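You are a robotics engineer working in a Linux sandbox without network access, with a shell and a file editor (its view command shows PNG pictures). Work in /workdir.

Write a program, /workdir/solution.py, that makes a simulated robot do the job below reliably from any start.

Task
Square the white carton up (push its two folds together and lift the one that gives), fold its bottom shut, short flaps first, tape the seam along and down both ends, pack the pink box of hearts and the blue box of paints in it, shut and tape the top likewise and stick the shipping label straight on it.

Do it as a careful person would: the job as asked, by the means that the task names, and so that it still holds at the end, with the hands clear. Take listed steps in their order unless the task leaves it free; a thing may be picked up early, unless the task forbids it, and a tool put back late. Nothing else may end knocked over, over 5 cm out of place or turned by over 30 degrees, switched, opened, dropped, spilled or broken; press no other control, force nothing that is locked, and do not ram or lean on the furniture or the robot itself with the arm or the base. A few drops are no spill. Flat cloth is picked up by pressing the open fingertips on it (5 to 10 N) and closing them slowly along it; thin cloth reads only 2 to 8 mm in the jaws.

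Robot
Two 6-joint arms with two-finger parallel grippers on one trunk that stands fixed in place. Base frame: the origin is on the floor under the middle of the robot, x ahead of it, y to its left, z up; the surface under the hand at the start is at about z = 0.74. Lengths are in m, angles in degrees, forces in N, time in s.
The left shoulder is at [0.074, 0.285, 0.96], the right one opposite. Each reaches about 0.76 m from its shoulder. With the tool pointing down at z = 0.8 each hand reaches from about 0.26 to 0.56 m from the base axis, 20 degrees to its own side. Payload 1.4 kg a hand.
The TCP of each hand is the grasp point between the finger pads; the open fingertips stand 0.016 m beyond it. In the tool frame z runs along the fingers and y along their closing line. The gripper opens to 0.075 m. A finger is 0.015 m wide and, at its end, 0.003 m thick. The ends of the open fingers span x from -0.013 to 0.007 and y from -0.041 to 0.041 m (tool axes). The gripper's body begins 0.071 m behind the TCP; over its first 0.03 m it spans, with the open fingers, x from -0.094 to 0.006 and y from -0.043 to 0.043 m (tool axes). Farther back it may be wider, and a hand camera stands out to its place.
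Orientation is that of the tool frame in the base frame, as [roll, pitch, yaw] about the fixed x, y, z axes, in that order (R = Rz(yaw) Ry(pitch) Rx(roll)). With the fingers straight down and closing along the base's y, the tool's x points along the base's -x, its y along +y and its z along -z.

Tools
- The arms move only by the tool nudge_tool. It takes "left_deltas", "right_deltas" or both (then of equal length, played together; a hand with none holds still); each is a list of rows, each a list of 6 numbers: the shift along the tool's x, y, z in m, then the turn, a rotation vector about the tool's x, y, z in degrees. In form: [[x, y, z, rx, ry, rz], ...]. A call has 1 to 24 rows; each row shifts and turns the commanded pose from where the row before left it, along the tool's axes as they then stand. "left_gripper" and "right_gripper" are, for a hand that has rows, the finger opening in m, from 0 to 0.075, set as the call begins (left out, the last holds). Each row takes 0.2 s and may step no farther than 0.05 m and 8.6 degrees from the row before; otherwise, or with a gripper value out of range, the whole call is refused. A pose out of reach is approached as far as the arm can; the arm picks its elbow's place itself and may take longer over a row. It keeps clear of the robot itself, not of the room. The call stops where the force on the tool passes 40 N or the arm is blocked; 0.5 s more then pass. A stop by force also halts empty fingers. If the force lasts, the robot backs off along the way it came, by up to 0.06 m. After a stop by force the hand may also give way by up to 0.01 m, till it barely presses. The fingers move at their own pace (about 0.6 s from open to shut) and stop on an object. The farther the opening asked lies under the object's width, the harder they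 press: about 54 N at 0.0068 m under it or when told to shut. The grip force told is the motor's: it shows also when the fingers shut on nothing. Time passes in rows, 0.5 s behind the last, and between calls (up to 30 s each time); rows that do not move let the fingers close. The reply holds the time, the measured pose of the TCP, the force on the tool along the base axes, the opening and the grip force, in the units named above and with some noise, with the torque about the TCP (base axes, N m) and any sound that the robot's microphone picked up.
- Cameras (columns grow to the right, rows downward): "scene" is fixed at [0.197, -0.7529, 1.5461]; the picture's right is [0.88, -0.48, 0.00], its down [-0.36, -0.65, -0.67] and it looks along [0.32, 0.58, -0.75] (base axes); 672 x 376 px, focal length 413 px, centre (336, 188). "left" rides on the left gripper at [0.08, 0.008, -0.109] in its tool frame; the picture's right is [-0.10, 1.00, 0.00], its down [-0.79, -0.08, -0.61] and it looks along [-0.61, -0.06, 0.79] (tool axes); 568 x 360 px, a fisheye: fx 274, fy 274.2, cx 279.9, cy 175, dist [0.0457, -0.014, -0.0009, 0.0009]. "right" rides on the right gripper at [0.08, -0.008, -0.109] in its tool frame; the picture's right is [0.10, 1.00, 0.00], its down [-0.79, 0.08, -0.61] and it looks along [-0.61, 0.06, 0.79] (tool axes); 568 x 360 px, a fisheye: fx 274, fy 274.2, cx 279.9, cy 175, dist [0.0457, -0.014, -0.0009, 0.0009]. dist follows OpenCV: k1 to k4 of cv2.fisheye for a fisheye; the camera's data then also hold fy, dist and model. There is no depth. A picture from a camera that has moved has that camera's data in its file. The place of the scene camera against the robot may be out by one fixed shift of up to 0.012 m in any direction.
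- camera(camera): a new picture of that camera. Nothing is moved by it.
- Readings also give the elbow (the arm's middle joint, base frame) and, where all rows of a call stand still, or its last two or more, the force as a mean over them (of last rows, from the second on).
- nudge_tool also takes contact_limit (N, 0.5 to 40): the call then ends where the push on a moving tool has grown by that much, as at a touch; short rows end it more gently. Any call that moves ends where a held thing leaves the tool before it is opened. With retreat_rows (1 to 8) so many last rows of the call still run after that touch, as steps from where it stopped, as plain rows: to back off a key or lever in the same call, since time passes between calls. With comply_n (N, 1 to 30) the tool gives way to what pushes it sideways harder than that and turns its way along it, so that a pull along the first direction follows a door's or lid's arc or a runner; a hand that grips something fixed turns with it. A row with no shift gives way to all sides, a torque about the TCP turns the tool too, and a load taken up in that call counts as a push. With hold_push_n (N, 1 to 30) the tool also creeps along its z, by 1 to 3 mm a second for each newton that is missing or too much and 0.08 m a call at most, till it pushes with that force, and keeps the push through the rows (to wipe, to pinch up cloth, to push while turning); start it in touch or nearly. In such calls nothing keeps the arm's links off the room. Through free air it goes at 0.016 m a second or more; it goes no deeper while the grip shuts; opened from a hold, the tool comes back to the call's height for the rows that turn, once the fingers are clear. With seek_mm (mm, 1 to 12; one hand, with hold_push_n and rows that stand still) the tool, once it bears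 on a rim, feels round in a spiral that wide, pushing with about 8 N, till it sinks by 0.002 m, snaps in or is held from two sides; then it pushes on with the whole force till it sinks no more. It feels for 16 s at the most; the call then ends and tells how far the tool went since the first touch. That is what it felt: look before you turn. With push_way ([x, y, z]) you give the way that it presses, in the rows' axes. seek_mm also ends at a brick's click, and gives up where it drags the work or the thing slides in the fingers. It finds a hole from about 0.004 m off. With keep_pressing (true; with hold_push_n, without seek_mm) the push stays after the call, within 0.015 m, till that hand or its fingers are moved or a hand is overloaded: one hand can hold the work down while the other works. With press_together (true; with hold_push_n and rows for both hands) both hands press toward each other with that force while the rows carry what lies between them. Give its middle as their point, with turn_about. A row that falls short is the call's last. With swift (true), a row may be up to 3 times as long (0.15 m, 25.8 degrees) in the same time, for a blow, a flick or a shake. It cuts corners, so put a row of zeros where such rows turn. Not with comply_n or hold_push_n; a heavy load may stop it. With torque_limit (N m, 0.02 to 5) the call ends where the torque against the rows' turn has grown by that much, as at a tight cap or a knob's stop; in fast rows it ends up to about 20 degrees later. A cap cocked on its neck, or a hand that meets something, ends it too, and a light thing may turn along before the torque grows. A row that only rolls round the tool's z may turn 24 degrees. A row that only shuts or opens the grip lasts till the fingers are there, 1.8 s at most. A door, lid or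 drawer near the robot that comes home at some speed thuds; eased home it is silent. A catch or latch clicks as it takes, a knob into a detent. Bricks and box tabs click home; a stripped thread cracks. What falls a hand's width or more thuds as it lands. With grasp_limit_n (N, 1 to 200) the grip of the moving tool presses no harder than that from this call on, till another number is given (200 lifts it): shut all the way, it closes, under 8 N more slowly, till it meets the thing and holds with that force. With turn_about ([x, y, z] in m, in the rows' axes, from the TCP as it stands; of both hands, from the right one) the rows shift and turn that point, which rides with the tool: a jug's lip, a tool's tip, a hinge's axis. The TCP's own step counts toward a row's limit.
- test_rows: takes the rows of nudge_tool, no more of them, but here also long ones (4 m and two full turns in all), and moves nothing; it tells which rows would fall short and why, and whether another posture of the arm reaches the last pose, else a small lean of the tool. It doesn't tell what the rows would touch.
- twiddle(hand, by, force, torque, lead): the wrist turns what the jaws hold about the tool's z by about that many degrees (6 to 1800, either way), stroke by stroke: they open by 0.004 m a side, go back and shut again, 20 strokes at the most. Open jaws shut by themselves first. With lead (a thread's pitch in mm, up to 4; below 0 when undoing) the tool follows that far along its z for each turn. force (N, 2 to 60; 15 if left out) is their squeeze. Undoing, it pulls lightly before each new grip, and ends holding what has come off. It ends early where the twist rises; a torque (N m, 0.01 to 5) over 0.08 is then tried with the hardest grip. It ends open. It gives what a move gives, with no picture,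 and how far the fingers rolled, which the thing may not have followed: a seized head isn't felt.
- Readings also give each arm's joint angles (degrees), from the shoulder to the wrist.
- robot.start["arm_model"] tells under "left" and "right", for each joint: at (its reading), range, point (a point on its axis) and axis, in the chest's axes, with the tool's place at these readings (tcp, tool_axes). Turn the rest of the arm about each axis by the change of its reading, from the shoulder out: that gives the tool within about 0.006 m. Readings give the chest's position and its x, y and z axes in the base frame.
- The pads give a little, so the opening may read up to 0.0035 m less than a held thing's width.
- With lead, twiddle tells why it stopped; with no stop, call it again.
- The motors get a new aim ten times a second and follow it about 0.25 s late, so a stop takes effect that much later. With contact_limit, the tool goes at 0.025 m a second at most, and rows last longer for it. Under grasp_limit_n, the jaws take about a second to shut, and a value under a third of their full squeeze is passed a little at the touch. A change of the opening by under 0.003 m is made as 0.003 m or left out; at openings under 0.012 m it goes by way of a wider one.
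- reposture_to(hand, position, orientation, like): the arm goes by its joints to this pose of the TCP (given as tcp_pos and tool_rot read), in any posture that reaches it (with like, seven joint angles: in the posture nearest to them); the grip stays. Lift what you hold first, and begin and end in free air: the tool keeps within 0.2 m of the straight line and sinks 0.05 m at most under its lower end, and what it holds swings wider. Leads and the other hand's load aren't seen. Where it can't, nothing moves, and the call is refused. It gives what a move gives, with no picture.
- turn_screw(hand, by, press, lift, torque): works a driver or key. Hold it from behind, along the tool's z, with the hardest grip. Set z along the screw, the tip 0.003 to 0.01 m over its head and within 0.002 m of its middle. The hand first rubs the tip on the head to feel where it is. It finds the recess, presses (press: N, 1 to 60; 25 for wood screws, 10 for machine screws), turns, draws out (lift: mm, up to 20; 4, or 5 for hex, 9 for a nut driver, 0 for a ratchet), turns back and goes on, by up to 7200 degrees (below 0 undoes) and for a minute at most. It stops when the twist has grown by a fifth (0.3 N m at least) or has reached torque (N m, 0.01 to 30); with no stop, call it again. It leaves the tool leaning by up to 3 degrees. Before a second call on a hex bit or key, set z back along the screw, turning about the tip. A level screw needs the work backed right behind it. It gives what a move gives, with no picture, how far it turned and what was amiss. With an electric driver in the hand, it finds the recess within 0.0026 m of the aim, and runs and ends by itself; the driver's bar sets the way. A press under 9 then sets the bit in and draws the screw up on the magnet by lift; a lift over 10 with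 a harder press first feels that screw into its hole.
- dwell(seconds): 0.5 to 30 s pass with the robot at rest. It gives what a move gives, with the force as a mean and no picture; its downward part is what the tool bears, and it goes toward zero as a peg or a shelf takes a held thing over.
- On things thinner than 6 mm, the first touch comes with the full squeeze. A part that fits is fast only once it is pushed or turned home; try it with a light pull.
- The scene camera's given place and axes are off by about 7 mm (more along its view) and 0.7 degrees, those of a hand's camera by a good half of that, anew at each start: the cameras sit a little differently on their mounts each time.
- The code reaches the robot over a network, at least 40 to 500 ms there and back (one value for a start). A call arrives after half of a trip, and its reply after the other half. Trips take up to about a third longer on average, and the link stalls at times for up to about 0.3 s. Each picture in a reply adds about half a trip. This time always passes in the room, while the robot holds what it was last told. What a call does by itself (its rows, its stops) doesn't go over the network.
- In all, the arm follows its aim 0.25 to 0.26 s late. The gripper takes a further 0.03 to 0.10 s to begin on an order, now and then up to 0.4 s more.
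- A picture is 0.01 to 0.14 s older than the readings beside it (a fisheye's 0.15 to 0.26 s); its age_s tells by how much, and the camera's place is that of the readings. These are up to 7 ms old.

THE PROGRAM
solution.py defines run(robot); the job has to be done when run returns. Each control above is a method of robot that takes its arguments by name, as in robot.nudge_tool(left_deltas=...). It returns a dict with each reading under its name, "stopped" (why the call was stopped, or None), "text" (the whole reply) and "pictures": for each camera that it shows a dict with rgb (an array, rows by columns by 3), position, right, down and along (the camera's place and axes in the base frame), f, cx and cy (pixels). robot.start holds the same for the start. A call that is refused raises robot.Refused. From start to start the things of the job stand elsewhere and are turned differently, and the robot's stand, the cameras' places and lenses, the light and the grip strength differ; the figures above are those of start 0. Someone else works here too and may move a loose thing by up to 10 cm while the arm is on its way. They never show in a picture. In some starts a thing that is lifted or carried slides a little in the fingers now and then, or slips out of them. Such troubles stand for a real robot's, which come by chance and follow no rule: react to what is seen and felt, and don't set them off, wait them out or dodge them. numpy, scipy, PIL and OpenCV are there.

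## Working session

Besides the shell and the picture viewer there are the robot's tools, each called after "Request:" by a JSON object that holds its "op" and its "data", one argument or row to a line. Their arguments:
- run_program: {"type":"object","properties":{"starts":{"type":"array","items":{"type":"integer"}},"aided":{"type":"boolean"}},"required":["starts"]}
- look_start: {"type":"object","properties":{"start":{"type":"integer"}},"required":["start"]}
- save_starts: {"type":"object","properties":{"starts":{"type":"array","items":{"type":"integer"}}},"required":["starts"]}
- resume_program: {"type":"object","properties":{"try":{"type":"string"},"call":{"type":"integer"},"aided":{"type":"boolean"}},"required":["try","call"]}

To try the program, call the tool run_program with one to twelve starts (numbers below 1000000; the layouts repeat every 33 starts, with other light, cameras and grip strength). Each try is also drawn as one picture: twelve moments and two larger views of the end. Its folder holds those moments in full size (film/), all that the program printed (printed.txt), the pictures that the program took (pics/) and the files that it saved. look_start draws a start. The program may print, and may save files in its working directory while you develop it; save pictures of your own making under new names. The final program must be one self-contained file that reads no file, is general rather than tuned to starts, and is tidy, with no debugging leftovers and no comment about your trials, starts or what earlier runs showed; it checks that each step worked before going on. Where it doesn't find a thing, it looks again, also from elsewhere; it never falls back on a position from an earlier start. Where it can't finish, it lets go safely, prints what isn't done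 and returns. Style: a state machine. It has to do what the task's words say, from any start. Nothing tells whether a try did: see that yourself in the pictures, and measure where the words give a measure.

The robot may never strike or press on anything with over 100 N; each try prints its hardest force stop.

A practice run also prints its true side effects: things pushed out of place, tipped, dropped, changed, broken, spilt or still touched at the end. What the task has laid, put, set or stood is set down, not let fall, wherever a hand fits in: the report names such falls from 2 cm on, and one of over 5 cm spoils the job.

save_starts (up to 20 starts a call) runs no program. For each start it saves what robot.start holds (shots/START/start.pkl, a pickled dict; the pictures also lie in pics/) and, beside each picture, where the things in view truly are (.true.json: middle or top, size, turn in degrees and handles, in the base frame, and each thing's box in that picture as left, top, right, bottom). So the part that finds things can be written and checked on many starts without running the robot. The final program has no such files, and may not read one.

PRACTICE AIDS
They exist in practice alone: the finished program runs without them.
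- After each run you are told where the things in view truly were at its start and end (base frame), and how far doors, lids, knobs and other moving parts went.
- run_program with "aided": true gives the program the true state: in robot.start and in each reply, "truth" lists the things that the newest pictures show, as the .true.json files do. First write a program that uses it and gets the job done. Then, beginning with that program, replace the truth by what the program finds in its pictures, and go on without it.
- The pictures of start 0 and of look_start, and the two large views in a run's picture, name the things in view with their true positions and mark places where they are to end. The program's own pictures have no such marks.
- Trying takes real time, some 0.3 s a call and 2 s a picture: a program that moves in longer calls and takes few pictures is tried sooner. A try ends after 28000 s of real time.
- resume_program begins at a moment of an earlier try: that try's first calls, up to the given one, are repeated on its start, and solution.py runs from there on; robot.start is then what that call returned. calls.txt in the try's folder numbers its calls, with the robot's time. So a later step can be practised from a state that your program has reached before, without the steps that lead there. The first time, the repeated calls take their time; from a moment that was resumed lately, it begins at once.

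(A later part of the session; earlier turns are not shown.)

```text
truly, at the end (base frame, m): white carton middle [0.372, -0.055, 0.861], turned -89.0 degrees; pink box of hearts middle [0.434, 0.378, 0.76], turned -161.0 degrees; white carton inside top [0.444, -0.053, 0.906], turned -89.0 degrees; blue box of paints middle [0.357, 0.339, 0.757], turned -162.0 degrees; shipping label middle [0.637, 0.17, 0.815], turned -90.0 degrees; white carton left bottom flap middle [0.442, 0.013, 0.908], turned to 90.0 degrees (shut 90.0, open 0.0); white carton front bottom flap middle [0.408, -0.054, 0.912], turned to 89.6 degrees (shut 90.0, open 0.0); white carton back bottom flap middle [0.48, -0.053, 0.912], turned to 90.3 degrees (shut 90.0, open 0.0); white carton left wall middle [0.441, 0.048, 0.861], turned to 89.7 degrees (shut 90.0, open 0.0); white carton right bottom flap middle [0.445, -0.12, 0.908], turned to 90.0 degrees (shut 90.0, open 0.0); white carton back wall middle [0.515, -0.052, 0.861], turned to 90.3 degrees (shut 90.0, open 0.0); white carton right wall middle [0.446, -0.155, 0.861], turned to 89.7 degrees (shut 90.0, open 0.0); white carton left top flap middle [0.441, 0.048, 0.779], turned to 0.9 degrees (shut 90.0, open 0.0); white carton front top flap middle [0.371, -0.055, 0.775], turned to -0.5 degrees (shut 90.0, open 0.0); white carton back top flap middle [0.514, -0.052, 0.775], turned to 2.5 degrees (shut 90.0, open 0.0); white carton right top flap middle [0.446, -0.155, 0.779], turned to -0.0 degrees (shut 90.0, open 0.0)
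truly, parts that move: white carton left bottom flap turns from 90 (shut) to 0 (open) degrees: 0 at the start, 0 to 111.9 on the way, 90 at the end; white carton front bottom flap turns from 90 (shut) to 0 (open) degrees: 0 at the start, -4.1 to 90.3 on the way, 89.6 at the end; white carton left wall turns from 90 (shut) to 0 (open) degrees: 2 at the start, 2 to 135 on the way, 89.7 at the end; white carton back bottom flap turns from 90 (shut) to 0 (open) degrees: 0 at the start, -2.3 to 90.3 on the way, 90.3 at the end; white carton right bottom flap turns from 90 (shut) to 0 (open) degrees: -0 at the start, -0.1 to 123.1 on the way, 90 at the end; white carton left top flap turns from 90 (shut) to 0 (open) degrees: 0 at the start, 0 to 1.8 on the way, 0.9 at the end; white carton back wall turns from 90 (shut) to 0 (open) degrees: 178 at the start, 45 to 178 on the way, 90.3 at the end; white carton front top flap turns from 90 (shut) to 0 (open) degrees: 0 at the start, -3.4 to 1.8 on the way, -0.5 at the end
take_gun: the gun does not keep still
take_gun: the gun does not keep still
take_gun: the gun does not keep still

start 42: the program ran to its end; ended at 815 s after 435 calls; force stops 0; side effects: ro carton back bottom is still touched; ro carton front bottom is still touched; picture: runs/092_start42/film.png
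truly, at the start (base frame, m): pink box of hearts middle [0.503, 0.27, 0.76], turned 41.0 degrees; white carton inside top [0.473, -0.012, 0.813], turned -112.0 degrees; blue box of paints middle [0.37, 0.251, 0.757], turned -12.0 degrees; shipping label middle [0.655, 0.244, 0.815], turned -65.0 degrees; white carton back bottom flap middle [0.382, -0.126, 0.751], turned to 0.0 degrees (shut 90.0, open 0.0); white carton right bottom flap middle [0.374, -0.155, 0.744], turned to -0.0 degrees (shut 90.0, open 0.0); white carton back wall middle [0.461, -0.158, 0.751], turned to 178.0 degrees (shut 90.0, open 0.0); white carton front bottom flap middle [0.434, 0.004, 0.742], turned to 0.0 degrees (shut 90.0, open 0.0); white carton right wall middle [0.45, -0.186, 0.744], turned to 2.0 degrees (shut 90.0, open 0.0); white carton left bottom flap middle [0.449, 0.03, 0.748], turned to 0.0 degrees (shut 90.0, open 0.0); white carton left wall middle [0.526, -0.001, 0.748], turned to 2.0 degrees (shut 90.0, open 0.0); white carton back top flap middle [0.541, -0.191, 0.751], turned to 0.0 degrees (shut 90.0, open 0.0); white carton right top flap middle [0.526, -0.217, 0.744], turned to -0.0 degrees (shut 90.0, open 0.0); white carton front top flap middle [0.594, -0.061, 0.742], turned to 0.0 degrees (shut 90.0, open 0.0); white carton left top flap middle [0.602, -0.032, 0.748], turned to 0.0 degrees (shut 90.0, open 0.0); label feeder middle [0.685, 0.258, 0.777], turned -65.0 degrees
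truly, at the end (base frame, m): white carton middle [0.376, -0.045, 0.861], turned -90.0 degrees; pink box of hearts middle [0.348, 0.408, 0.76], turned 19.0 degrees; white carton inside top [0.448, -0.046, 0.906], turned -90.0 degrees; blue box of paints middle [0.45, 0.343, 0.757], turned -161.0 degrees; shipping label middle [0.655, 0.244, 0.815], turned -65.0 degrees; white carton left bottom flap middle [0.448, 0.02, 0.908], turned to 90.0 degrees (shut 90.0, open 0.0); white carton back bottom flap middle [0.484, -0.047, 0.912], turned to 90.3 degrees (shut 90.0, open 0.0); white carton front bottom flap middle [0.412, -0.046, 0.912], turned to 90.3 degrees (shut 90.0, open 0.0); white carton left wall middle [0.449, 0.056, 0.861], turned to 89.7 degrees (shut 90.0, open 0.0); white carton back wall middle [0.52, -0.047, 0.861], turned to 90.3 degrees (shut 90.0, open 0.0); white carton right bottom flap middle [0.448, -0.112, 0.908], turned to 90.0 degrees (shut 90.0, open 0.0); white carton right wall middle [0.447, -0.148, 0.861], turned to 89.7 degrees (shut 90.0, open 0.0); white carton left top flap middle [0.449, 0.055, 0.779], turned to 0.9 degrees (shut 90.0, open 0.0); white carton back top flap middle [0.519, -0.047, 0.775], turned to 1.7 degrees (shut 90.0, open 0.0); white carton front top flap middle [0.376, -0.045, 0.775], turned to 0.2 degrees (shut 90.0, open 0.0); red tape gun middle [0.388, -0.539, 0.769], turned 65.0 degrees
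truly, parts that move: white carton back bottom flap turns from 90 (shut) to 0 (open) degrees: 0 at the start, -1.6 to 90.3 on the way, 90.3 at the end; white carton right bottom flap turns from 90 (shut) to 0 (open) degrees: -0 at the start, -0 to 122.1 on the way, 90 at the end; white carton back wall turns from 90 (shut) to 0 (open) degrees: 178 at the start, 45 to 178 on the way, 90.3 at the end; white carton front bottom flap turns from 90 (shut) to 0 (open) degrees: 0 at the start, -1.8 to 90.3 on the way, 90.3 at the end; white carton right wall turns from 90 (shut) to 0 (open) degrees: 2 at the start, 2 to 135 on the way, 89.7 at the end; white carton left bottom flap turns from 90 (shut) to 0 (open) degrees: 0 at the start, 0 to 122.1 on the way, 90 at the end; white carton left wall turns from 90 (shut) to 0 (open) degrees: 2 at the start, 2 to 135 on the way, 89.7 at the end; white carton back top flap turns from 90 (shut) to 0 (open) degrees: 0 at the start, 0 to 4 on the way, 1.7 at the end
take_gun: the gun does not keep still
take_gun: the gun does not keep still
take_gun: the gun does not keep still

start 43: the program ran to its end; ended at 1706 s after 695 calls; force stops 0; side effects: none; picture: runs/092_start43/film.png
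truly, at the start (base frame, m): pink box of hearts middle [0.481, 0.165, 0.76], turned 110.0 degrees; white carton inside top [0.44, -0.052, 0.813], turned -108.0 degrees; blue box of paints middle [0.437, 0.323, 0.757], turned -134.0 degrees; shipping label middle [0.705, 0.195, 0.815], turned -57.0 degrees; white carton back bottom flap middle [0.358, -0.173, 0.751], turned to 0.0 degrees (shut 90.0, open 0.0); white carton right bottom flap middle [0.353, -0.202, 0.744], turned to -0.0 degrees (shut 90.0, open 0.0); white carton front bottom flap middle [0.401, -0.039, 0.742], turned to 0.0 degrees (shut 90.0, open 0.0); white carton left bottom flap middle [0.413, -0.012, 0.748], turned to 0.0 degrees (shut 90.0, open 0.0); white carton back wall middle [0.44, -0.199, 0.751], turned to 178.0 degrees (shut 90.0, open 0.0); white carton right wall middle [0.431, -0.228, 0.744], turned to 2.0 degrees (shut 90.0, open 0.0); white carton left wall middle [0.492, -0.037, 0.748], turned to 2.0 degrees (shut 90.0, open 0.0); white carton back top flap middle [0.523, -0.225, 0.751], turned to 0.0 degrees (shut 90.0, open 0.0); white carton right top flap middle [0.51, -0.253, 0.744], turned to -0.0 degrees (shut 90.0, open 0.0); white carton front top flap middle [0.565, -0.092, 0.742], turned to 0.0 degrees (shut 90.0, open 0.0); white carton left top flap middle [0.571, -0.062, 0.748], turned to 0.0 degrees (shut 90.0, open 0.0); label feeder middle [0.733, 0.213, 0.777], turned -57.0 degrees
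truly, at the end (base frame, m): shipping label middle [0.705, 0.195, 0.815], turned -57.0 degrees; label feeder middle [0.733, 0.213, 0.777], turned -57.0 degrees; white carton right top flap middle [0.455, -0.181, 0.839], turned to 89.8 degrees (shut 90.0, open 0.0); white carton right wall middle [0.455, -0.217, 0.792], turned to 89.9 degrees (shut 90.0, open 0.0); white carton back top flap middle [0.417, -0.115, 0.843], turned to 90.1 degrees (shut 90.0, open 0.0); red tape gun middle [0.365, -0.556, 0.769], turned 63.0 degrees; white carton front top flap middle [0.49, -0.114, 0.843], turned to 90.2 degrees (shut 90.0, open 0.0); white carton back wall middle [0.382, -0.116, 0.792], turned to 90.1 degrees (shut 90.0, open 0.0); carton leaflet middle [0.815, -0.12, 0.873], turned -94.0 degrees
truly, parts that move: white carton back bottom flap turns from 90 (shut) to 0 (open) degrees: 0 at the start, -0.7 to 90.3 on the way, 90 at the end; white carton right bottom flap turns from 90 (shut) to 0 (open) degrees: -0 at the start, -0.6 to 123.5 on the way, 89.7 at the end; white carton front bottom flap turns from 90 (shut) to 0 (open) degrees: 0 at the start, 0 to 90.3 on the way, 90 at the end; white carton left bottom flap turns from 90 (shut) to 0 (open) degrees: 0 at the start, 0 to 122.7 on the way, 89.7 at the end; white carton back wall turns from 90 (shut) to 0 (open) degrees: 178 at the start, 45 to 178 on the way, 90.1 at the end; white carton right wall turns from 90 (shut) to 0 (open) degrees: 2 at the start, 2 to 135 on the way, 89.9 at the end; white carton left wall turns from 90 (shut) to 0 (open) degrees: 2 at the start, 2 to 135 on the way, 89.9 at the end; white carton back top flap turns from 90 (shut) to 0 (open) degrees: 0 at the start, -1.1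 to 90.3 on the way, 90.1 at the end
Tape at the bottom, on the right wall, the seam and the left wall: [0.059 0.199 0.058] m
fold_long_flaps: a long flap has not stayed folded
Tape at the top, on the right wall, the seam and the left wall: [0.08  0.199 0.08 ] m
peel_label: the label was not found
peel_label: the label was not found

start 44: the program ran to its end; ended at 832 s after 395 calls; force stops 0; side effects: ro carton back bottom is still touched; ro carton front bottom is still touched; picture: runs/092_start44/film.png
truly, at the start (base frame, m): white carton middle [0.353, -0.032, 0.742], turned -75.0 degrees; pink box of hearts middle [0.33, 0.167, 0.76], turned 158.0 degrees; white carton inside top [0.31, -0.044, 0.813], turned -75.0 degrees; blue box of paints middle [0.413, 0.393, 0.757], turned 32.0 degrees; shipping label middle [0.542, 0.226, 0.815], turned -62.0 degrees; white carton left bottom flap middle [0.266, -0.024, 0.748], turned to 0.0 degrees (shut 90.0, open 0.0); white carton front bottom flap middle [0.269, -0.054, 0.742], turned to 0.0 degrees (shut 90.0, open 0.0); white carton left wall middle [0.345, -0.003, 0.748], turned to 2.0 degrees (shut 90.0, open 0.0); white carton back bottom flap middle [0.305, -0.19, 0.751], turned to 0.0 degrees (shut 90.0, open 0.0); white carton left top flap middle [0.425, 0.018, 0.748], turned to 0.0 degrees (shut 90.0, open 0.0); white carton back wall middle [0.389, -0.168, 0.751], turned to 178.0 degrees (shut 90.0, open 0.0); white carton front top flap middle [0.436, -0.01, 0.742], turned to 0.0 degrees (shut 90.0, open 0.0); label feeder middle [0.571, 0.241, 0.777], turned -62.0 degrees; white carton back top flap middle [0.472, -0.146, 0.751], turned to 0.0 degrees (shut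 90.0, open 0.0)
truly, at the end (base frame, m): white carton middle [0.363, -0.045, 0.861], turned -88.0 degrees; pink box of hearts middle [0.303, 0.342, 0.76], turned 18.0 degrees; white carton inside top [0.434, -0.042, 0.906], turned -88.0 degrees; blue box of paints middle [0.413, 0.393, 0.757], turned 32.0 degrees; shipping label middle [0.542, 0.226, 0.815], turned -63.0 degrees; white carton left bottom flap middle [0.432, 0.024, 0.908], turned to 90.0 degrees (shut 90.0, open 0.0); white carton front bottom flap middle [0.398, -0.044, 0.912], turned to 90.3 degrees (shut 90.0, open 0.0); white carton back bottom flap middle [0.471, -0.041, 0.912], turned to 90.3 degrees (shut 90.0, open 0.0); white carton left wall middle [0.431, 0.059, 0.861], turned to 89.7 degrees (shut 90.0, open 0.0); white carton right bottom flap middle [0.437, -0.109, 0.908], turned to 90.0 degrees (shut 90.0, open 0.0); white carton back wall middle [0.506, -0.04, 0.861], turned to 90.3 degrees (shut 90.0, open 0.0); white carton right wall middle [0.439, -0.144, 0.861], turned to 89.7 degrees (shut 90.0, open 0.0); white carton left top flap middle [0.431, 0.059, 0.779], turned to 1.0 degrees (shut 90.0, open 0.0); white carton front top flap middle [0.363, -0.045, 0.775], turned to -0.4 degrees (shut 90.0, open 0.0); red tape gun middle [0.318, -0.502, 0.769], turned 64.0 degrees; white carton right top flap middle [0.439, -0.144, 0.779], turned to -0.0 degrees (shut 90.0, open 0.0)
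truly, parts that move: white carton left bottom flap turns from 90 (shut) to 0 (open) degrees: 0 at the start, 0 to 111.9 on the way, 90 at the end; white carton front bottom flap turns from 90 (shut) to 0 (open) degrees: 0 at the start, -4.1 to 90.3 on the way, 90.3 at the end; white carton left wall turns from 90 (shut) to 0 (open) degrees: 2 at the start, 2 to 135.1 on the way, 89.7 at the end; white carton back bottom flap turns from 90 (shut) to 0 (open) degrees: 0 at the start, -1.5 to 90.3 on the way, 90.3 at the end; white carton left top flap turns from 90 (shut) to 0 (open) degrees: 0 at the start, 0 to 1.4 on the way, 1 at the end; white carton back wall turns from 90 (shut) to 0 (open) degrees: 178 at the start, 45 to 178 on the way, 90.3 at the end; white carton front top flap turns from 90 (shut) to 0 (open) degrees: 0 at the start, -0.9 to 2.4 on the way, -0.4 at the end; white carton back top flap turns from 90 (shut) to 0 (open) degrees: 0 at the start, -0.2 to 1.9 on the way, 1.8 at the end
take_gun: the gun does not keep still
take_gun: the gun does not keep still
take_gun: the gun does not keep still

start 45: the program ran to its end; ended at 2107 s after 827 calls; force stops 0; side effects: none; picture: runs/092_start45/film.png
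truly, at the start (base frame, m): white carton middle [0.441, -0.147, 0.742], turned -89.0 degrees; pink box of hearts middle [0.426, 0.098, 0.76], turned 147.0 degrees; white carton inside top [0.396, -0.148, 0.813], turned -89.0 degrees; blue box of paints middle [0.35, 0.244, 0.757], turned -14.0 degrees; shipping label middle [0.584, 0.172, 0.815], turned -76.0 degrees; white carton left bottom flap middle [0.358, -0.118, 0.748], turned to 0.0 degrees (shut 90.0, open 0.0); white carton front bottom flap middle [0.354, -0.148, 0.742], turned to 0.0 degrees (shut 90.0, open 0.0); white carton left wall middle [0.44, -0.117, 0.748], turned to 2.0 degrees (shut 90.0, open 0.0); white carton back bottom flap middle [0.357, -0.288, 0.751], turned to 0.0 degrees (shut 90.0, open 0.0); label feeder middle [0.616, 0.18, 0.777], turned -76.0 degrees; white carton left top flap middle [0.522, -0.115, 0.748], turned to 0.0 degrees (shut 90.0, open 0.0); white carton back wall middle [0.443, -0.287, 0.751], turned to 178.0 degrees (shut 90.0, open 0.0); white carton front top flap middle [0.527, -0.145, 0.742], turned to 0.0 degrees (shut 90.0, open 0.0); white carton back top flap middle [0.529, -0.285, 0.751], turned to 0.0 degrees (shut 90.0, open 0.0); carton leaflet middle [0.727, -0.141, 0.873], turned -74.0 degrees
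truly, at the end (base frame, m): shipping label middle [0.423, -0.111, 0.845], turned -178.0 degrees; white carton right top flap middle [0.452, -0.176, 0.839], turned to 89.7 degrees (shut 90.0, open 0.0); white carton right wall middle [0.453, -0.212, 0.792], turned to 89.9 degrees (shut 90.0, open 0.0); white carton back top flap middle [0.414, -0.111, 0.843], turned to 90.1 degrees (shut 90.0, open 0.0); white carton back wall middle [0.378, -0.112, 0.792], turned to 90.1 degrees (shut 90.0, open 0.0); red tape gun middle [0.497, -0.486, 0.769], turned 14.0 degrees; white carton front top flap middle [0.486, -0.109, 0.843], turned to 90.1 degrees (shut 90.0, open 0.0); label feeder middle [0.616, 0.18, 0.777], turned -76.0 degrees; carton leaflet middle [0.727, -0.141, 0.873], turned -74.0 degrees
truly, parts that move: white carton left bottom flap turns from 90 (shut) to 0 (open) degrees: 0 at the start, 0 to 112.4 on the way, 89.7 at the end; white carton front bottom flap turns from 90 (shut) to 0 (open) degrees: 0 at the start, -3.8 to 90.3 on the way, 90 at the end; white carton left wall turns from 90 (shut) to 0 (open) degrees: 2 at the start, 2 to 135.1 on the way, 89.9 at the end; white carton back bottom flap turns from 90 (shut) to 0 (open) degrees: 0 at the start, -1.5 to 90.3 on the way, 90 at the end; white carton left top flap turns from 90 (shut) to 0 (open) degrees: 0 at the start, -1.1 to 102.8 on the way, 89.7 at the end; white carton back wall turns from 90 (shut) to 0 (open) degrees: 178 at the start, 45 to 178 on the way, 90.1 at the end; white carton front top flap turns from 90 (shut) to 0 (open) degrees: 0 at the start, -2.6 to 90.3 on the way, 90.1 at the end; white carton back top flap turns from 90 (shut) to 0 (open) degrees: 0 at the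 start, 0 to 90.3 on the way, 90.1 at the end
take_gun: the gun does not keep still
take_gun: the gun does not keep still
take_gun: the gun does not keep still
Tape at the bottom, on the right wall, the seam and the left wall: [0.062 0.199 0.058] m
Tape at the top, on the right wall, the seam and the left wall: [0.08  0.199 0.08 ] m
The label is turned by 0 degrees and lies 0.003 m from its goal.
The job is done.

start 46: the program ran to its end; ended at 693 s after 358 calls; force stops 0; side effects: none; picture: runs/092_start46/film.png
truly, at the start (base frame, m): white carton middle [0.408, -0.134, 0.742], turned -65.0 degrees; pink box of hearts middle [0.412, 0.054, 0.76], turned 103.0 degrees; white carton inside top [0.368, -0.152, 0.813], turned -65.0 degrees; blue box of paints middle [0.484, 0.177, 0.757], turned 99.0 degrees; shipping label middle [0.627, 0.048, 0.815], turned -75.0 degrees; white carton left bottom flap middle [0.321, -0.141, 0.748], turned to 0.0 degrees (shut 90.0, open 0.0); white carton front bottom flap middle [0.33, -0.17, 0.742], turned to 0.0 degrees (shut 90.0, open 0.0); white carton left wall middle [0.395, -0.106, 0.748], turned to 2.0 degrees (shut 90.0, open 0.0); white carton back bottom flap middle [0.388, -0.297, 0.751], turned to 0.0 degrees (shut 90.0, open 0.0); white carton back wall middle [0.467, -0.261, 0.751], turned to 178.0 degrees (shut 90.0, open 0.0); white carton left top flap middle [0.47, -0.072, 0.748], turned to 0.0 degrees (shut 90.0, open 0.0); white carton front top flap middle [0.486, -0.097, 0.742], turned to 0.0 degrees (shut 90.0, open 0.0); white carton back top flap middle [0.545, -0.224, 0.751], turned to 0.0 degrees (shut 90.0, open 0.0); label feeder middle [0.659, 0.056, 0.777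], turned -75.0 degrees
truly, at the end (base frame, m): white carton middle [0.375, -0.168, 0.861], turned -83.0 degrees; pink box of hearts middle [0.497, 0.325, 0.76], turned 0.0 degrees; white carton inside top [0.446, -0.159, 0.906], turned -83.0 degrees; blue box of paints middle [0.374, 0.321, 0.757], turned 54.0 degrees; shipping label middle [0.627, 0.048, 0.815], turned -75.0 degrees; white carton left bottom flap middle [0.438, -0.093, 0.908], turned to 89.9 degrees (shut 90.0, open 0.0); white carton front bottom flap middle [0.411, -0.163, 0.912], turned to 90.3 degrees (shut 90.0, open 0.0); white carton left wall middle [0.433, -0.058, 0.861], turned to 89.9 degrees (shut 90.0, open 0.0); white carton right bottom flap middle [0.455, -0.224, 0.908], turned to 89.9 degrees (shut 90.0, open 0.0); white carton back bottom flap middle [0.482, -0.154, 0.912], turned to 90.1 degrees (shut 90.0, open 0.0); white carton right wall middle [0.46, -0.26, 0.861], turned to 89.9 degrees (shut 90.0, open 0.0); white carton back wall middle [0.518, -0.149, 0.861], turned to 90.1 degrees (shut 90.0, open 0.0); red tape gun middle [0.526, 0.031, 0.789], turned 119.0 degrees; white carton left top flap middle [0.433, -0.058, 0.779], turned to 0.8 degrees (shut 90.0, open 0.0); white carton front top flap middle [0.376, -0.168, 0.775], turned to 0.9 degrees (shut 90.0, open 0.0); white carton right top flap middle [0.459, -0.26, 0.779], turned to 0.1 degrees (shut 90.0, open 0.0)
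truly, parts that move: white carton left bottom flap turns from 90 (shut) to 0 (open) degrees: 0 at the start, 0 to 112.6 on the way, 89.9 at the end; white carton front bottom flap turns from 90 (shut) to 0 (open) degrees: 0 at the start, -3.2 to 90.3 on the way, 90.3 at the end; white carton left wall turns from 90 (shut) to 0 (open) degrees: 2 at the start, 2 to 135 on the way, 89.9 at the end; white carton back bottom flap turns from 90 (shut) to 0 (open) degrees: 0 at the start, -1.5 to 90.3 on the way, 90.1 at the end; white carton back wall turns from 90 (shut) to 0 (open) degrees: 178 at the start, 45 to 178 on the way, 90.1 at the end; white carton left top flap turns from 90 (shut) to 0 (open) degrees: 0 at the start, 0 to 2.2 on the way, 0.8 at the end; white carton front top flap turns from 90 (shut) to 0 (open) degrees: 0 at the start, -3.5 to 2.7 on the way, 0.9 at the end; white carton back top flap turns from 90 (shut) to 0 (open) degrees: 0 at the start, 0 to 5.4 on the way, 0.7 at the end
press_long_flaps: a long flap has not stayed down
tape: the gun slipped out of the hand
fetch_gun: the fallen gun is out of reach

start 47: the program ran to its end; ended at 844 s after 414 calls; force stops 0; side effects: ro carton back bottom is still touched; picture: runs/092_start47/film.png
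truly, at the start (base frame, m): white carton middle [0.435, -0.037, 0.742], turned -33.0 degrees; pink box of hearts middle [0.532, 0.217, 0.76], turned -95.0 degrees; white carton inside top [0.41, -0.074, 0.813], turned -33.0 degrees; blue box of paints middle [0.376, 0.25, 0.757], turned -27.0 degrees; shipping label middle [0.684, 0.168, 0.815], turned -67.0 degrees; white carton left bottom flap middle [0.365, -0.09, 0.748], turned to 0.0 degrees (shut 90.0, open 0.0); white carton left top flap middle [0.454, 0.049, 0.748], turned to 0.0 degrees (shut 90.0, open 0.0); white carton left wall middle [0.409, -0.02, 0.748], turned to 2.0 degrees (shut 90.0, open 0.0); white carton front bottom flap middle [0.388, -0.109, 0.742], turned to 0.0 degrees (shut 90.0, open 0.0); white carton front top flap middle [0.481, 0.036, 0.742], turned to 0.0 degrees (shut 90.0, open 0.0); white carton back bottom flap middle [0.505, -0.185, 0.751], turned to 0.0 degrees (shut 90.0, open 0.0); white carton back wall middle [0.552, -0.112, 0.751], turned to 178.0 degrees (shut 90.0, open 0.0); white carton right bottom flap middle [0.533, -0.198, 0.744], turned to -0.0 degrees (shut 90.0, open 0.0); white carton back top flap middle [0.599, -0.04, 0.751], turned to 0.0 degrees (shut 90.0, open 0.0); label feeder middle [0.715, 0.181, 0.777], turned -67.0 degrees
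truly, at the end (base frame, m): white carton middle [0.347, -0.077, 0.861], turned -88.0 degrees; pink box of hearts middle [0.454, 0.352, 0.76], turned -144.0 degrees; white carton inside top [0.419, -0.074, 0.906], turned -88.0 degrees; blue box of paints middle [0.354, 0.336, 0.757], turned -162.0 degrees; shipping label middle [0.684, 0.168, 0.815], turned -67.0 degrees; white carton back bottom flap middle [0.463, -0.072, 0.934], turned to 51.3 degrees (shut 90.0, open 0.0); white carton left bottom flap middle [0.416, -0.008, 0.91], turned to 86.6 degrees (shut 90.0, open 0.0); white carton back wall middle [0.491, -0.071, 0.861], turned to 90.4 degrees (shut 90.0, open 0.0); white carton front bottom flap middle [0.36, -0.076, 0.946], turned to 20.0 degrees (shut 90.0, open 0.0); white carton left wall middle [0.415, 0.028, 0.861], turned to 89.6 degrees (shut 90.0, open 0.0); white carton right bottom flap middle [0.422, -0.14, 0.91], turned to 87.1 degrees (shut 90.0, open 0.0); white carton right wall middle [0.424, -0.176, 0.861], turned to 89.6 degrees (shut 90.0, open 0.0); white carton back top flap middle [0.49, -0.071, 0.775], turned to 0.9 degrees (shut 90.0, open 0.0); white carton left top flap middle [0.415, 0.028, 0.779], turned to 0.0 degrees (shut 90.0, open 0.0); white carton front top flap middle [0.348, -0.077, 0.775], turned to 1.3 degrees (shut 90.0, open 0.0); white carton right top flap middle [0.423, -0.176, 0.779], turned to 0.0 degrees (shut 90.0, open 0.0)
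truly, parts that move: white carton left bottom flap turns from 90 (shut) to 0 (open) degrees: 0 at the start, 0 to 112.4 on the way, 86.6 at the end; white carton left top flap turns from 90 (shut) to 0 (open) degrees: 0 at the start, 0 to 0 on the way, 0 at the end; white carton left wall turns from 90 (shut) to 0 (open) degrees: 2 at the start, 2 to 135 on the way, 89.6 at the end; white carton front bottom flap turns from 90 (shut) to 0 (open) degrees: 0 at the start, -0.7 to 45.1 on the way, 20 at the end; white carton front top flap turns from 90 (shut) to 0 (open) degrees: 0 at the start, -9.4 to 8.7 on the way, 1.3 at the end; white carton back bottom flap turns from 90 (shut) to 0 (open) degrees: 0 at the start, -1.6 to 56.4 on the way, 51.3 at the end; white carton back wall turns from 90 (shut) to 0 (open) degrees: 178 at the start, 45 to 178 on the way, 90.4 at the end; white carton right bottom flap turns from 90 (shut) to 0 (open) degrees: -0 at the start, -0.1 to 122.3 on the way, 87.1 at the end
press_long_flaps: the long flaps do not go down
press_long_flaps: a long flap has not stayed down
press_long_flaps: a long flap has not stayed down
```

```bash
cd /workdir && ./sm 092 | cut -c1-420
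```

```text
## runs/092_start33
0:survey 66:place_sheet 77:place_sheet 90:place_sheet 90:open_sheet 122:square_up 140:square_up 140:stand_up 159:place_carton 178:fold_short_flaps 200:fold_long_flaps 217:place_carton 234:press_long_flaps 245:take_gun 264:take_gun 282:tape 
!! SETBACK Setback a hand fell short of its way [('tape', 2565), ('lay', 2297), ('down_left_wall', 2281), ('travel', 659), ('move', 534), ('after_stop', 558)]
321:recover 
!! SETBACK Setback the right hand has no free way [('recover', 2655), ('put_down', 1646), ('put', 1634), ('travel', 658)]
331:recover 
!! SETBACK Setback the right hand has no free way [('recover', 2655), ('put_down', 1646), ('put', 1634), ('travel', 658)]
336:recover 
!! SETBACK Setback the right hand has no free way [('recover', 2655), ('put_down', 1646), ('put', 1634), ('travel', 658)]

## runs/092_start36
0:survey 64:place_sheet 77:place_sheet 77:open_sheet 111:square_up 129:square_up 129:stand_up 148:place_carton 165:fold_short_flaps 187:fold_long_flaps 206:place_carton 223:press_long_flaps 234:take_gun 252:take_gun 
!! SETBACK Setback the gun does not keep still [('take_gun', 2553), ('take', 1753), ('pick', 1602)]
290:recover 300:take_gun 
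!! SETBACK Setback the gun does not keep still [('take_gun', 2553), ('take', 1753), ('pick', 1602)]
337:recover 346:place_carton 364:take_gun 
!! SETBACK Setback the gun does not keep still [('take_gun', 2553), ('take', 1753), ('pick', 1602)]
397:recover 406:take_gun 
!! SETBACK Setback the gun does not keep still [('take_gun', 2553), ('take', 1753), ('pick', 1602)]

## runs/092_start38
0:survey 
!! SETBACK Setback the sheet was not found [('survey', 2450), ('survey', 1444), ('find', 1477)]
38:recover 39:survey 
!! SETBACK Setback the sheet was not found [('survey', 2450), ('survey', 1444), ('find', 1477)]
79:recover 80:survey 
!! SETBACK Setback the sheet was not found [('survey', 2450), ('survey', 1444), ('find', 1477)]
118:recover 119:survey 
!! SETBACK Setback the sheet was not found [('survey', 2450), ('survey', 1444), ('find', 1477)]

## runs/092_start39
0:survey 65:place_sheet 
!! SETBACK Setback a hand fell short of its way [('place_sheet', 2466), ('slide_sheet', 1904), ('move', 534), ('after_stop', 558)]
73:recover 80:place_sheet 93:place_sheet 93:open_sheet 120:square_up 138:square_up 138:stand_up 
!! SETBACK Setback the carton is not as expected [('stand_up', 2502), ('look_from_above', 2495), ('look_at_carton', 2491), ('measure', 1507)]
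167:recover 
!! SETBACK Setback the carton is not as expected [('recover', 2659), ('take_stock', 1396), ('measure', 1507)]
185:recover 
!! SETBACK Setback the carton is not as expected [('recover', 2659), ('take_stock', 1396), ('measure', 1507)]

## runs/092_start40
0:survey 66:place_sheet 77:place_sheet 90:place_sheet 90:open_sheet 117:square_up 135:square_up 135:stand_up 155:place_carton 172:fold_short_flaps 194:fold_long_flaps 211:place_carton 228:press_long_flaps 240:take_gun 259:take_gun 
!! SETBACK Setback the gun does not keep still [('take_gun', 2553), ('take', 1753), ('pick', 1602)]
296:recover 305:take_gun 
!! SETBACK Setback the gun does not keep still [('take_gun', 2553), ('take', 1753), ('pick', 1602)]
342:recover 352:take_gun 
!! SETBACK Setback the gun does not keep still [('take_gun', 2553), ('take', 1753), ('pick', 1602)]
388:recover 399:place_carton 417:take_gun 
!! SETBACK Setback the gun does not keep still [('take_gun', 2553), ('take', 1753), ('pick', 1602)]

## runs/092_start41
0:survey 64:place_sheet 75:place_sheet 75:open_sheet 102:square_up 120:square_up 120:stand_up 139:fold_short_flaps 161:fold_long_flaps 178:place_carton 195:press_long_flaps 207:place_carton 224:take_gun 242:take_gun 
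!! SETBACK Setback the gun does not keep still [('take_gun', 2553), ('take', 1753), ('pick', 1602)]
280:recover 291:place_carton 310:take_gun 
!! SETBACK Setback the gun does not keep still [('take_gun', 2553), ('take', 1753), ('pick', 1602)]
346:recover 355:take_gun 
!! SETBACK Setback the gun does not keep still [('take_gun', 2553), ('take', 1753), ('pick', 1602)]
392:recover 401:take_gun 
!! SETBACK Setback the gun does not keep still [('take_gun', 2553), ('take', 1753), ('pick', 1602)]

## runs/092_start42
0:survey 67:place_sheet 80:place_sheet 80:open_sheet 110:square_up 128:square_up 128:stand_up 148:fold_short_flaps 170:fold_long_flaps 188:place_carton 205:press_long_flaps 216:place_carton 233:take_gun 251:take_gun 
!! SETBACK Setback the gun does not keep still [('take_gun', 2553), ('take', 1753), ('pick', 1602)]
288:recover 297:take_gun 
!! SETBACK Setback the gun does not keep still [('take_gun', 2553), ('take', 1753), ('pick', 1602)]
337:recover 347:take_gun 
!! SETBACK Setback the gun does not keep still [('take_gun', 2553), ('take', 1753), ('pick', 1602)]
383:recover 394:take_gun 
!! SETBACK Setback the gun does not keep still [('take_gun', 2553), ('take', 1753), ('pick', 1602)]

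## runs/092_start43
0:survey 46:place_sheet 59:place_sheet 59:open_sheet 90:square_up 108:square_up 108:stand_up 128:fold_short_flaps 150:fold_long_flaps 167:place_carton 185:press_long_flaps 197:take_gun 216:take_gun 241:tape 295:check_tape 305:turn_over 321:turn_over 343:pack 363:pack 382:pack 386:place_carton 404:fold_short_flaps 426:fold_long_flaps 
!! SETBACK Setback a long flap has not stayed folded [('fold_long_flaps', 2537)]
443:recover 451:place_carton 469:fold_long_flaps 486:press_long_flaps 496:take_gun 514:tape 568:check_tape 576:peel_label 
!! SETBACK Setback the label was not found [('peel_label', 2604), ('peel', 2364), ('still_at', 1482), ('find', 1477)]
627:recover 635:peel_label 
!! SETBACK Setback the label was not found [('peel_label', 2604), ('peel', 2364), ('still_at', 1482), ('find', 1477)]
655:recover 662:peel_label 
!! SETBACK Setback the label was not found [('peel_label', 2604), ('peel', 2364), ('still_at', 1482), ('find', 1477)]

## runs/092_start44
0:survey 46:place_sheet 59:place_sheet 59:open_sheet 92:square_up 111:square_up 111:stand_up 131:fold_short_flaps 153:fold_long_flaps 172:place_carton 189:press_long_flaps 200:take_gun 218:take_gun 
!! SETBACK Setback the gun does not keep still [('take_gun', 2553), ('take', 1753), ('pick', 1602)]
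256:recover 267:take_gun 
!! SETBACK Setback the gun does not keep still [('take_gun', 2553), ('take', 1753), ('pick', 1602)]
304:recover 314:take_gun 
!! SETBACK Setback the gun does not keep still [('take_gun', 2553), ('take', 1753), ('pick', 1602)]
347:recover 357:take_gun 
!! SETBACK Setback the gun does not keep still [('take_gun', 2553), ('take', 1753), ('pick', 1602)]

## runs/092_start45
0:survey 66:place_sheet 81:place_sheet 81:open_sheet 107:square_up 125:square_up 125:stand_up 145:place_carton 162:fold_short_flaps 184:fold_long_flaps 201:place_carton 219:press_long_flaps 231:place_carton 248:take_gun 266:take_gun 
!! SETBACK Setback the gun does not keep still [('take_gun', 2553), ('take', 1753), ('pick', 1602)]
304:recover 314:take_gun 
!! SETBACK Setback the gun does not keep still [('take_gun', 2553), ('take', 1753), ('pick', 1602)]
350:recover 359:take_gun 
!! SETBACK Setback the gun does not keep still [('take_gun', 2553), ('take', 1753), ('pick', 1602)]
396:recover 405:take_gun 424:tape 478:check_tape 485:turn_over 501:turn_over 523:pack 545:pack 566:pack 570:place_carton 587:fold_short_flaps 609:fold_long_flaps 626:place_carton 643:press_long_flaps 655:place_carton 672:take_gun 691:tape 744:check_tape 749:peel_label 771:lay_label 789:smooth_label 805:check_label 807:put_gun_back 824:put_gun_back 824:finish 
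## runs/092_start46
0:survey 64:place_sheet 78:place_sheet 78:open_sheet 105:square_up 123:square_up 123:stand_up 143:place_carton 160:fold_short_flaps 182:fold_long_flaps 199:place_carton 217:press_long_flaps 
!! SETBACK Setback a long flap has not stayed down [('press_long_flaps', 2543)]
229:recover 238:place_carton 255:take_gun 274:take_gun 292:tape 
!! SETBACK Slipped the gun slipped out of the hand [('tape', 2565), ('lay', 2297), ('cut', 2290), ('move', 534), ('after_stop', 551)]
335:recover 350:fetch_gun 
!! SETBACK Setback the fallen gun is out of reach [('fetch_gun', 2559), ('set_right', 1783), ('plan_righting', 1780), ('cheapest', 115)]
350:recover 358:fetch_gun 
!! SETBACK Setback the fallen gun is out of reach [('fetch_gun', 2559), ('set_right', 1783), ('plan_righting', 1780), ('cheapest', 115)]

## runs/092_start47
0:survey 67:place_sheet 80:place_sheet 93:place_sheet 93:open_sheet 120:square_up 138:square_up 138:stand_up 158:fold_short_flaps 180:fold_long_flaps 197:place_carton 214:press_long_flaps 
!! SETBACK Setback the long flaps do not go down [('press_long_flaps', 2541), ('press_long_flaps', 2163)]
221:recover 233:place_carton 252:press_long_flaps 
!! SETBACK Setback a long flap has not stayed down [('press_long_flaps', 2543)]
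266:recover 275:place_carton 293:press_long_flaps 
!! SETBACK Setback a long flap has not stayed down [('press_long_flaps', 2543)]
306:recover 316:place_carton 334:press_long_flaps 345:place_carton 362:take_gun 380:take_gun 
!! SETBACK Setback the gun does not keep still [('take_gun', 2553), ('take', 1753), ('pick', 1602)]
```

```bash
cd /workdir && cat src/h_carrying.py
```

```text
# ---------------------------------------------------------------- carrying the boxes and the gun

HOVER, CARRY = 0.04, 0.045
# By the side from which a fallen gun's handle is taken: the pitch and roll at which a hand can set it down.
RIGHTING = {0: [(0, 0)], 90: [(0, -25)], 270: [(0, 25)], 180: [(-21, -100), (-6, 100)]}


@dataclass
class Grip:
    """How a thing is taken, and the load that it is in its own frame, whose origin lies at a height."""
    opening: float
    widths: np.ndarray
    squeeze: float
    height: float
    load: Load


def box_grip(name, size):
    middle = size[2] / 2 * Z
    return Grip(OPEN, size[1:], 15, TABLE, Load(name, 0.7, middle, beads(middle - 0.042 * X, middle + 0.042 * X, 0.024, 5)))


GRIPS = {name: box_grip(name, size) for name, (size, _) in BOXES.items()}
GRIPS['gun'] = Grip(0.06, vec(0.021, 0.03), 200, GUN_HEIGHT, Load('gun', 4.5, vec(0.075, 0.02, 0), np.vstack([
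    beads((-0.09, 0, 0), (0.03, 0, 0), 0.017, 5), beads((0.15, -0.015, 0), GUN_ROLLER, 0.028, 2),
    [(*GUN_ROLL + 0.03 * heading(angle), 0.03) for angle in range(0, 360, 45)]])))


def outline(size):
    """Points round a footprint."""
    faces = box_faces((*-size[:2] / 2, 0), (*size[:2] / 2, TABLE - 0.1))[-1:]
    return np.vstack([faces[0], edge_points(faces, np.full(4, 7))[0]])


def raised(aim, distance):
    """The aim moved as nearly upward as it can be without the jaws brushing what lies between them."""
    return aim.by(distance * unit(Z - aim.R[2, 1] * aim.R[:, 1]))


class Carrier:
    """Picks things up and sets them down with one hand."""

    def __init__(self, scene, hand):
        self.scene, self.rig, self.arm = scene, scene.rig, scene.rig.arms[hand]
        self.taken = None
        self.homes = {}

    def go(self, way, **options):
        self.rig.move(**{self.arm.name: way}, **options)

    def grasp_cost(self, name, grasp):
        return self.scene.aim_cost(self.arm, [grasp], GRIPS[name].opening, (name, 'sheet', 'table'))

    def pick(self, name, planner):
        """Takes a thing by the grasp that a planner gives first, once it is seen to lie under the hand."""
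        for _ in range(4):
            place, plan = self.scene.places[name], planner()
            self.hover(name, plan[0])
            if self.scene.still_at(name, place, 0.008, [self.arm]):
                break
        else:
            raise Setback(f'the {name} does not keep still')
        found = self.scene.places[name]
        grasp = plan[0].by((found - place) * LEVEL)
        self.homes.setdefault(name, found)
        self.taken = name, grasp, found
        self.seize(name, grasp, at_height(found, GRIPS[name].height), turn(Z, place[2]))
        return plan

    def hover(self, name, grasp):
        self.rig.travel(**{self.arm.name: raised(grasp, HOVER)}, jaws={self.arm.name: GRIPS[name].opening})

    def seize(self, name, grasp, origin, axes):
        """Lifts a thing whose own frame lies at an origin, with these axes."""
        arm, grip = self.arm, GRIPS[name]
        self.go(raised(grasp, 0.025))
        self.go(grasp, times=2)
        self.rig.grip(grip.squeeze, **{arm.name: 0})
        self.scene.forget(name)
        if np.abs(arm.gap - grip.widths).min() > 0.007:
            raise Setback(f'the {name} is not in the jaws')
        origin, axes = (origin - arm.p) @ arm.R, grasp.R.T @ axes
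        arm.load = replace(grip.load, centre=origin + axes @ grip.load.centre, spheres=placed(grip.load.spheres, origin, axes))
        self.go(grasp.by(CARRY * Z), free=True)

    def let_go(self, release, opening):
        self.go(release.by(0.012 * Z), times=2)
        self.go(release.by(-0.002 * Z), gain=0)
        self.arm.load = None
        self.go(release, gain=0)
        self.rig.grip(**{self.arm.name: opening})

    def put(self, name, release, spot):
        self.rig.travel(**{self.arm.name: release.by(CARRY * Z)})
        self.let_go(release, GRIPS[name].opening)
        self.go(raised(release, 0.06), free=True)
        self.scene.note(name, spot)
        if name == 'gun' and self.scene.fallen_gun:
            self.scene.forget(name)
        else:
            self.scene.find(name, [self.arm])

    def put_down(self):
        """Sets what the hand holds down where it was taken, or where it can lie better."""
        if self.arm.load and self.arm.load.name in GRIPS:
            self.put(*self.taken)


def box_grasp(name, place, flip, tilt, lean=0, offset=0.0, base=TABLE):
    """The jaws across a box, tilted along it and leant across it, off its middle toward the hand's camera."""
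    top = at_height(place, base + BOXES[name][0][2] - 0.004) - offset * heading(place[2] + flip)
    return Aim(top, turn(Z, place[2] + flip) @ turn(X, lean) @ tool(0, tilt), ZERO)


class Boxes(Carrier):
    """Takes the boxes out of the way, and later into the carton."""
    lower_height = BOXES[PACKING_ORDER[0]][0][2]

    def best_grasp(self, name, place, flip, tilt, offset=0.0):
        grasps = [(abs(lean) / 10, box_grasp(name, place, flip, tilt, lean, offset)) for lean in (0, -8, 8, -18, 18)]
        return min(((cost + self.grasp_cost(name, grasp), grasp) for cost, grasp in grasps), key=lambda pair: pair[0])

    def intrusion(self, name, place, keep_out):
        """How far a box at this place reaches into a block, beyond the table, or too near other things."""
        points = posed(outline(BOXES[name][0]), place)
        return max(-keep_out.distance(points).min(), self.scene.front + 0.015 - points[:, 0].min(),
                   points[:, 1].max() - self.scene.left_end + 0.005, 0.025 - self.scene.room(points, [name]).min())

    def plan_shift(self, name, keep_out):
        """Grasps that take a box from its place to a handy one outside a block."""
        place = self.scene.places[name]

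        def spot_cost(spot):
            reach = norm((spot - shoulder(1))[:2])
            return (60 * max(self.intrusion(name, spot, keep_out), 0) + 12 * max(reach - 0.42, 0.2 - reach, 0)
                    + spot[0] + spot[1] + abs(spot[2] + 60) / 300)

        spots = [vec(*spot) for spot in product(np.arange(self.scene.front + 0.04, 0.6, 0.02),
                                                np.arange(0.18, 0.44, 0.016), range(-90, 1, 18))]
        plans, spots = [], sorted(spots, key=spot_cost)[:30:3]
        for flip, tilt in product((0, 180), range(-20, 51, 10)):
            cost, grasp = self.best_grasp(name, place, flip, tilt)
            for spot, spot_flip in product(spots, (0, 180)) if np.isfinite(cost) else ():
                release_cost, release = self.best_grasp(name, spot, spot_flip, tilt)
                plans.append((cost + release_cost + abs(tilt) / 40 + 2 * spot_cost(spot), grasp, release, spot))
        return cheapest(plans, f'the {name} is out of reach')

    def shift(self, name, keep_out):
        self.put(name, *self.pick(name, partial(self.plan_shift, name, keep_out))[1:])

    def plan_packing(self, name):
        """A grasp and a release in the carton. The lower box is held so that the camera passes outside the flap."""
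        carton, lower = self.scene.carton, name == PACKING_ORDER[0]
        base = TABLE + 2 * CARD + (0 if lower else self.lower_height)
        offset, plans = 0.022 if lower else 0.01, []
        for flip, tilt in product((0, 180), (-7, -2, 4) if lower else (-7, 0, 6)):
            cost, grasp = self.best_grasp(name, self.scene.places[name], flip, tilt, offset)
            release = box_grasp(name, carton.state[:3], 0, min(tilt, -5) if lower else tilt, 0, offset, base)
            plans.append((cost + abs(tilt - (-7 if lower else 2)) / 10, grasp, release))
        return cheapest(plans, f'the {name} cannot be taken upright')

    def pack(self, name):
        release = self.pick(name, partial(self.plan_packing, name))[1]
        width = self.arm.gap
        if name == PACKING_ORDER[0]:
            self.lower_height = max(BOXES[name][0][1:], key=lambda side: abs(side - width))
        heights = np.linspace(self.scene.carton.rim[2] + LONG_FLAP + 0.055, release.p[2] + 0.025, 5)
        way = [self.arm.eased(replace(release, p=at_height(release.p, z))) for z in heights]
        self.rig.travel(left=way[0])
        self.go(way[0])
        self.go(way[1:], step=0.015)
        self.let_go(self.arm.eased(release), width + 0.016)
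        self.go(way[::-1], step=0.02, free=True)


def gun_grasp(place, tilt, backward=False):
    return Aim(at_height(place, GUN_HEIGHT), tool(place[2] + 180 * backward, tilt), ZERO)


class Gun(Carrier):
    """Turns the gun so that it can be taken for taping, which is with the hand's camera over the roll."""

    def plan_move(self, spots, spot_cost):
        place, plans = self.scene.places['gun'], []
        for tilt, backward in product(range(0, 51, 8), (False, True)):
            grasp = gun_grasp(place, tilt, backward)
            cost = self.grasp_cost('gun', grasp) + abs(tilt - 8) / 40
            for spot in spots if np.isfinite(cost) else ():
                release = gun_grasp(spot, tilt, backward)
                plans.append((cost + self.grasp_cost('gun', release) + spot_cost(spot), grasp, release, spot))
        return cheapest(plans, 'the gun is out of reach')

    def parking_cost(self, spot):
        roll, nose = posed(np.array([GUN_ROLL, GUN_ROLLER]), spot)
        astray = max(self.scene.front + 0.07 - roll[0], -0.52 - roll[1], roll[1] + 0.43, nose[1] + 0.35,
                     0.05 - self.scene.room(at_height(nose, TABLE), ['gun']), 0)
        margin = self.arm.margin(*(gun_grasp(spot, slant, True).by(up * Z) for slant in (-10, 14) for up in (0, 0.06)))
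        return 100 * astray + max(16 - margin, 0) / 4 + abs(spot[2] - 65) / 100

    def turn_round(self):
        spots = sorted((vec(*spot) for spot in product(np.arange(0.28, 0.46, 0.02), np.arange(-0.6, -0.47, 0.02),
                                                       range(40, 90, 6))), key=self.parking_cost)[:24]
        self.put('gun', *self.pick('gun', partial(self.plan_move, spots, self.parking_cost))[1:])

    def lies_handy(self):
        return self.parking_cost(self.scene.places['gun']) < 3

    def plan_taking(self, slant):
        grasp = gun_grasp(self.scene.places['gun'], slant, True)
        return cheapest([(self.grasp_cost('gun', grasp), grasp)], 'the gun does not lie handy')

    def take(self, slant):
        self.pick('gun', partial(self.plan_taking, slant))

    def landings(self, pitch, roll):
        """Poses on the free part of the table in which the gun just touches it, so tilted."""
        for spot in product(np.arange(0.3, 0.6, 0.05), np.arange(-0.6, -0.34, 0.05), range(0, 360, 20)):
            p, R = gun_pose(vec(*spot[:2], 0, spot[2], pitch, roll))
            hull, reach = p + GUN_HULL @ R.T, norm((p - shoulder(-1))[:2])
            if hull[:, 0].min() > self.scene.front + 0.02 and hull[:, 1].min() > -0.72 and \
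                    self.scene.room(hull, ['gun']).min() > 0.035:
                yield 20 * max(reach - 0.46, 0.28 - reach, 0), vec(*spot), p, R

    def plan_righting(self):
        """A grasp on the fallen gun's handle, and a release from which it settles flat, or at least on an edge."""
        (p, R), plans = self.scene.fallen_gun, []
        for side, tilts in RIGHTING.items():
            handle, grasps = -0.03 * X * (side != 0), []
            for flip, tilt in product((0, 180), range(-50, 51, 10)):
                held = turn(X, side) @ tool(flip, tilt)
                grasp = Aim(p + R @ handle, R @ held, ZERO)
                if abs(grasp.R[2, 1]) < 0.75 and grasp.R[2, 2] < -0.4:
                    grasps.append((self.grasp_cost('gun', grasp) + abs(tilt) / 40 + abs(grasp.R[2, 1]), held, grasp))
            grasps = [each for each in grasps if np.isfinite(each[0])]
            for spot_cost, spot, there, lying in (each for tilt in tilts if grasps for each in self.landings(*tilt)):
                for cost, held, grasp in grasps:
                    release = Aim(there + lying @ handle, lying @ held, ZERO)
                    plans.append((cost + spot_cost + self.scene.aim_cost(self.arm, [release], 0.04, ['gun']),
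                                  grasp, release, spot))
        return cheapest(plans, 'the fallen gun is out of reach')

    def set_right(self):
        grasp, *landing = self.plan_righting()
        self.taken = 'gun', *landing
        self.hover('gun', grasp)
        self.seize('gun', grasp, *self.scene.fallen_gun)
        self.put_down()

    def is_home(self):
        off = self.scene.places['gun'] - self.homes.get('gun', self.scene.places['gun'])
        return norm(off[:2]) < 0.02 and abs(wrap(off[2])) < 10

    def put_back(self):
        self.put('gun', *self.pick('gun', partial(self.plan_move, [self.homes['gun']], lambda spot: 0))[1:])
```

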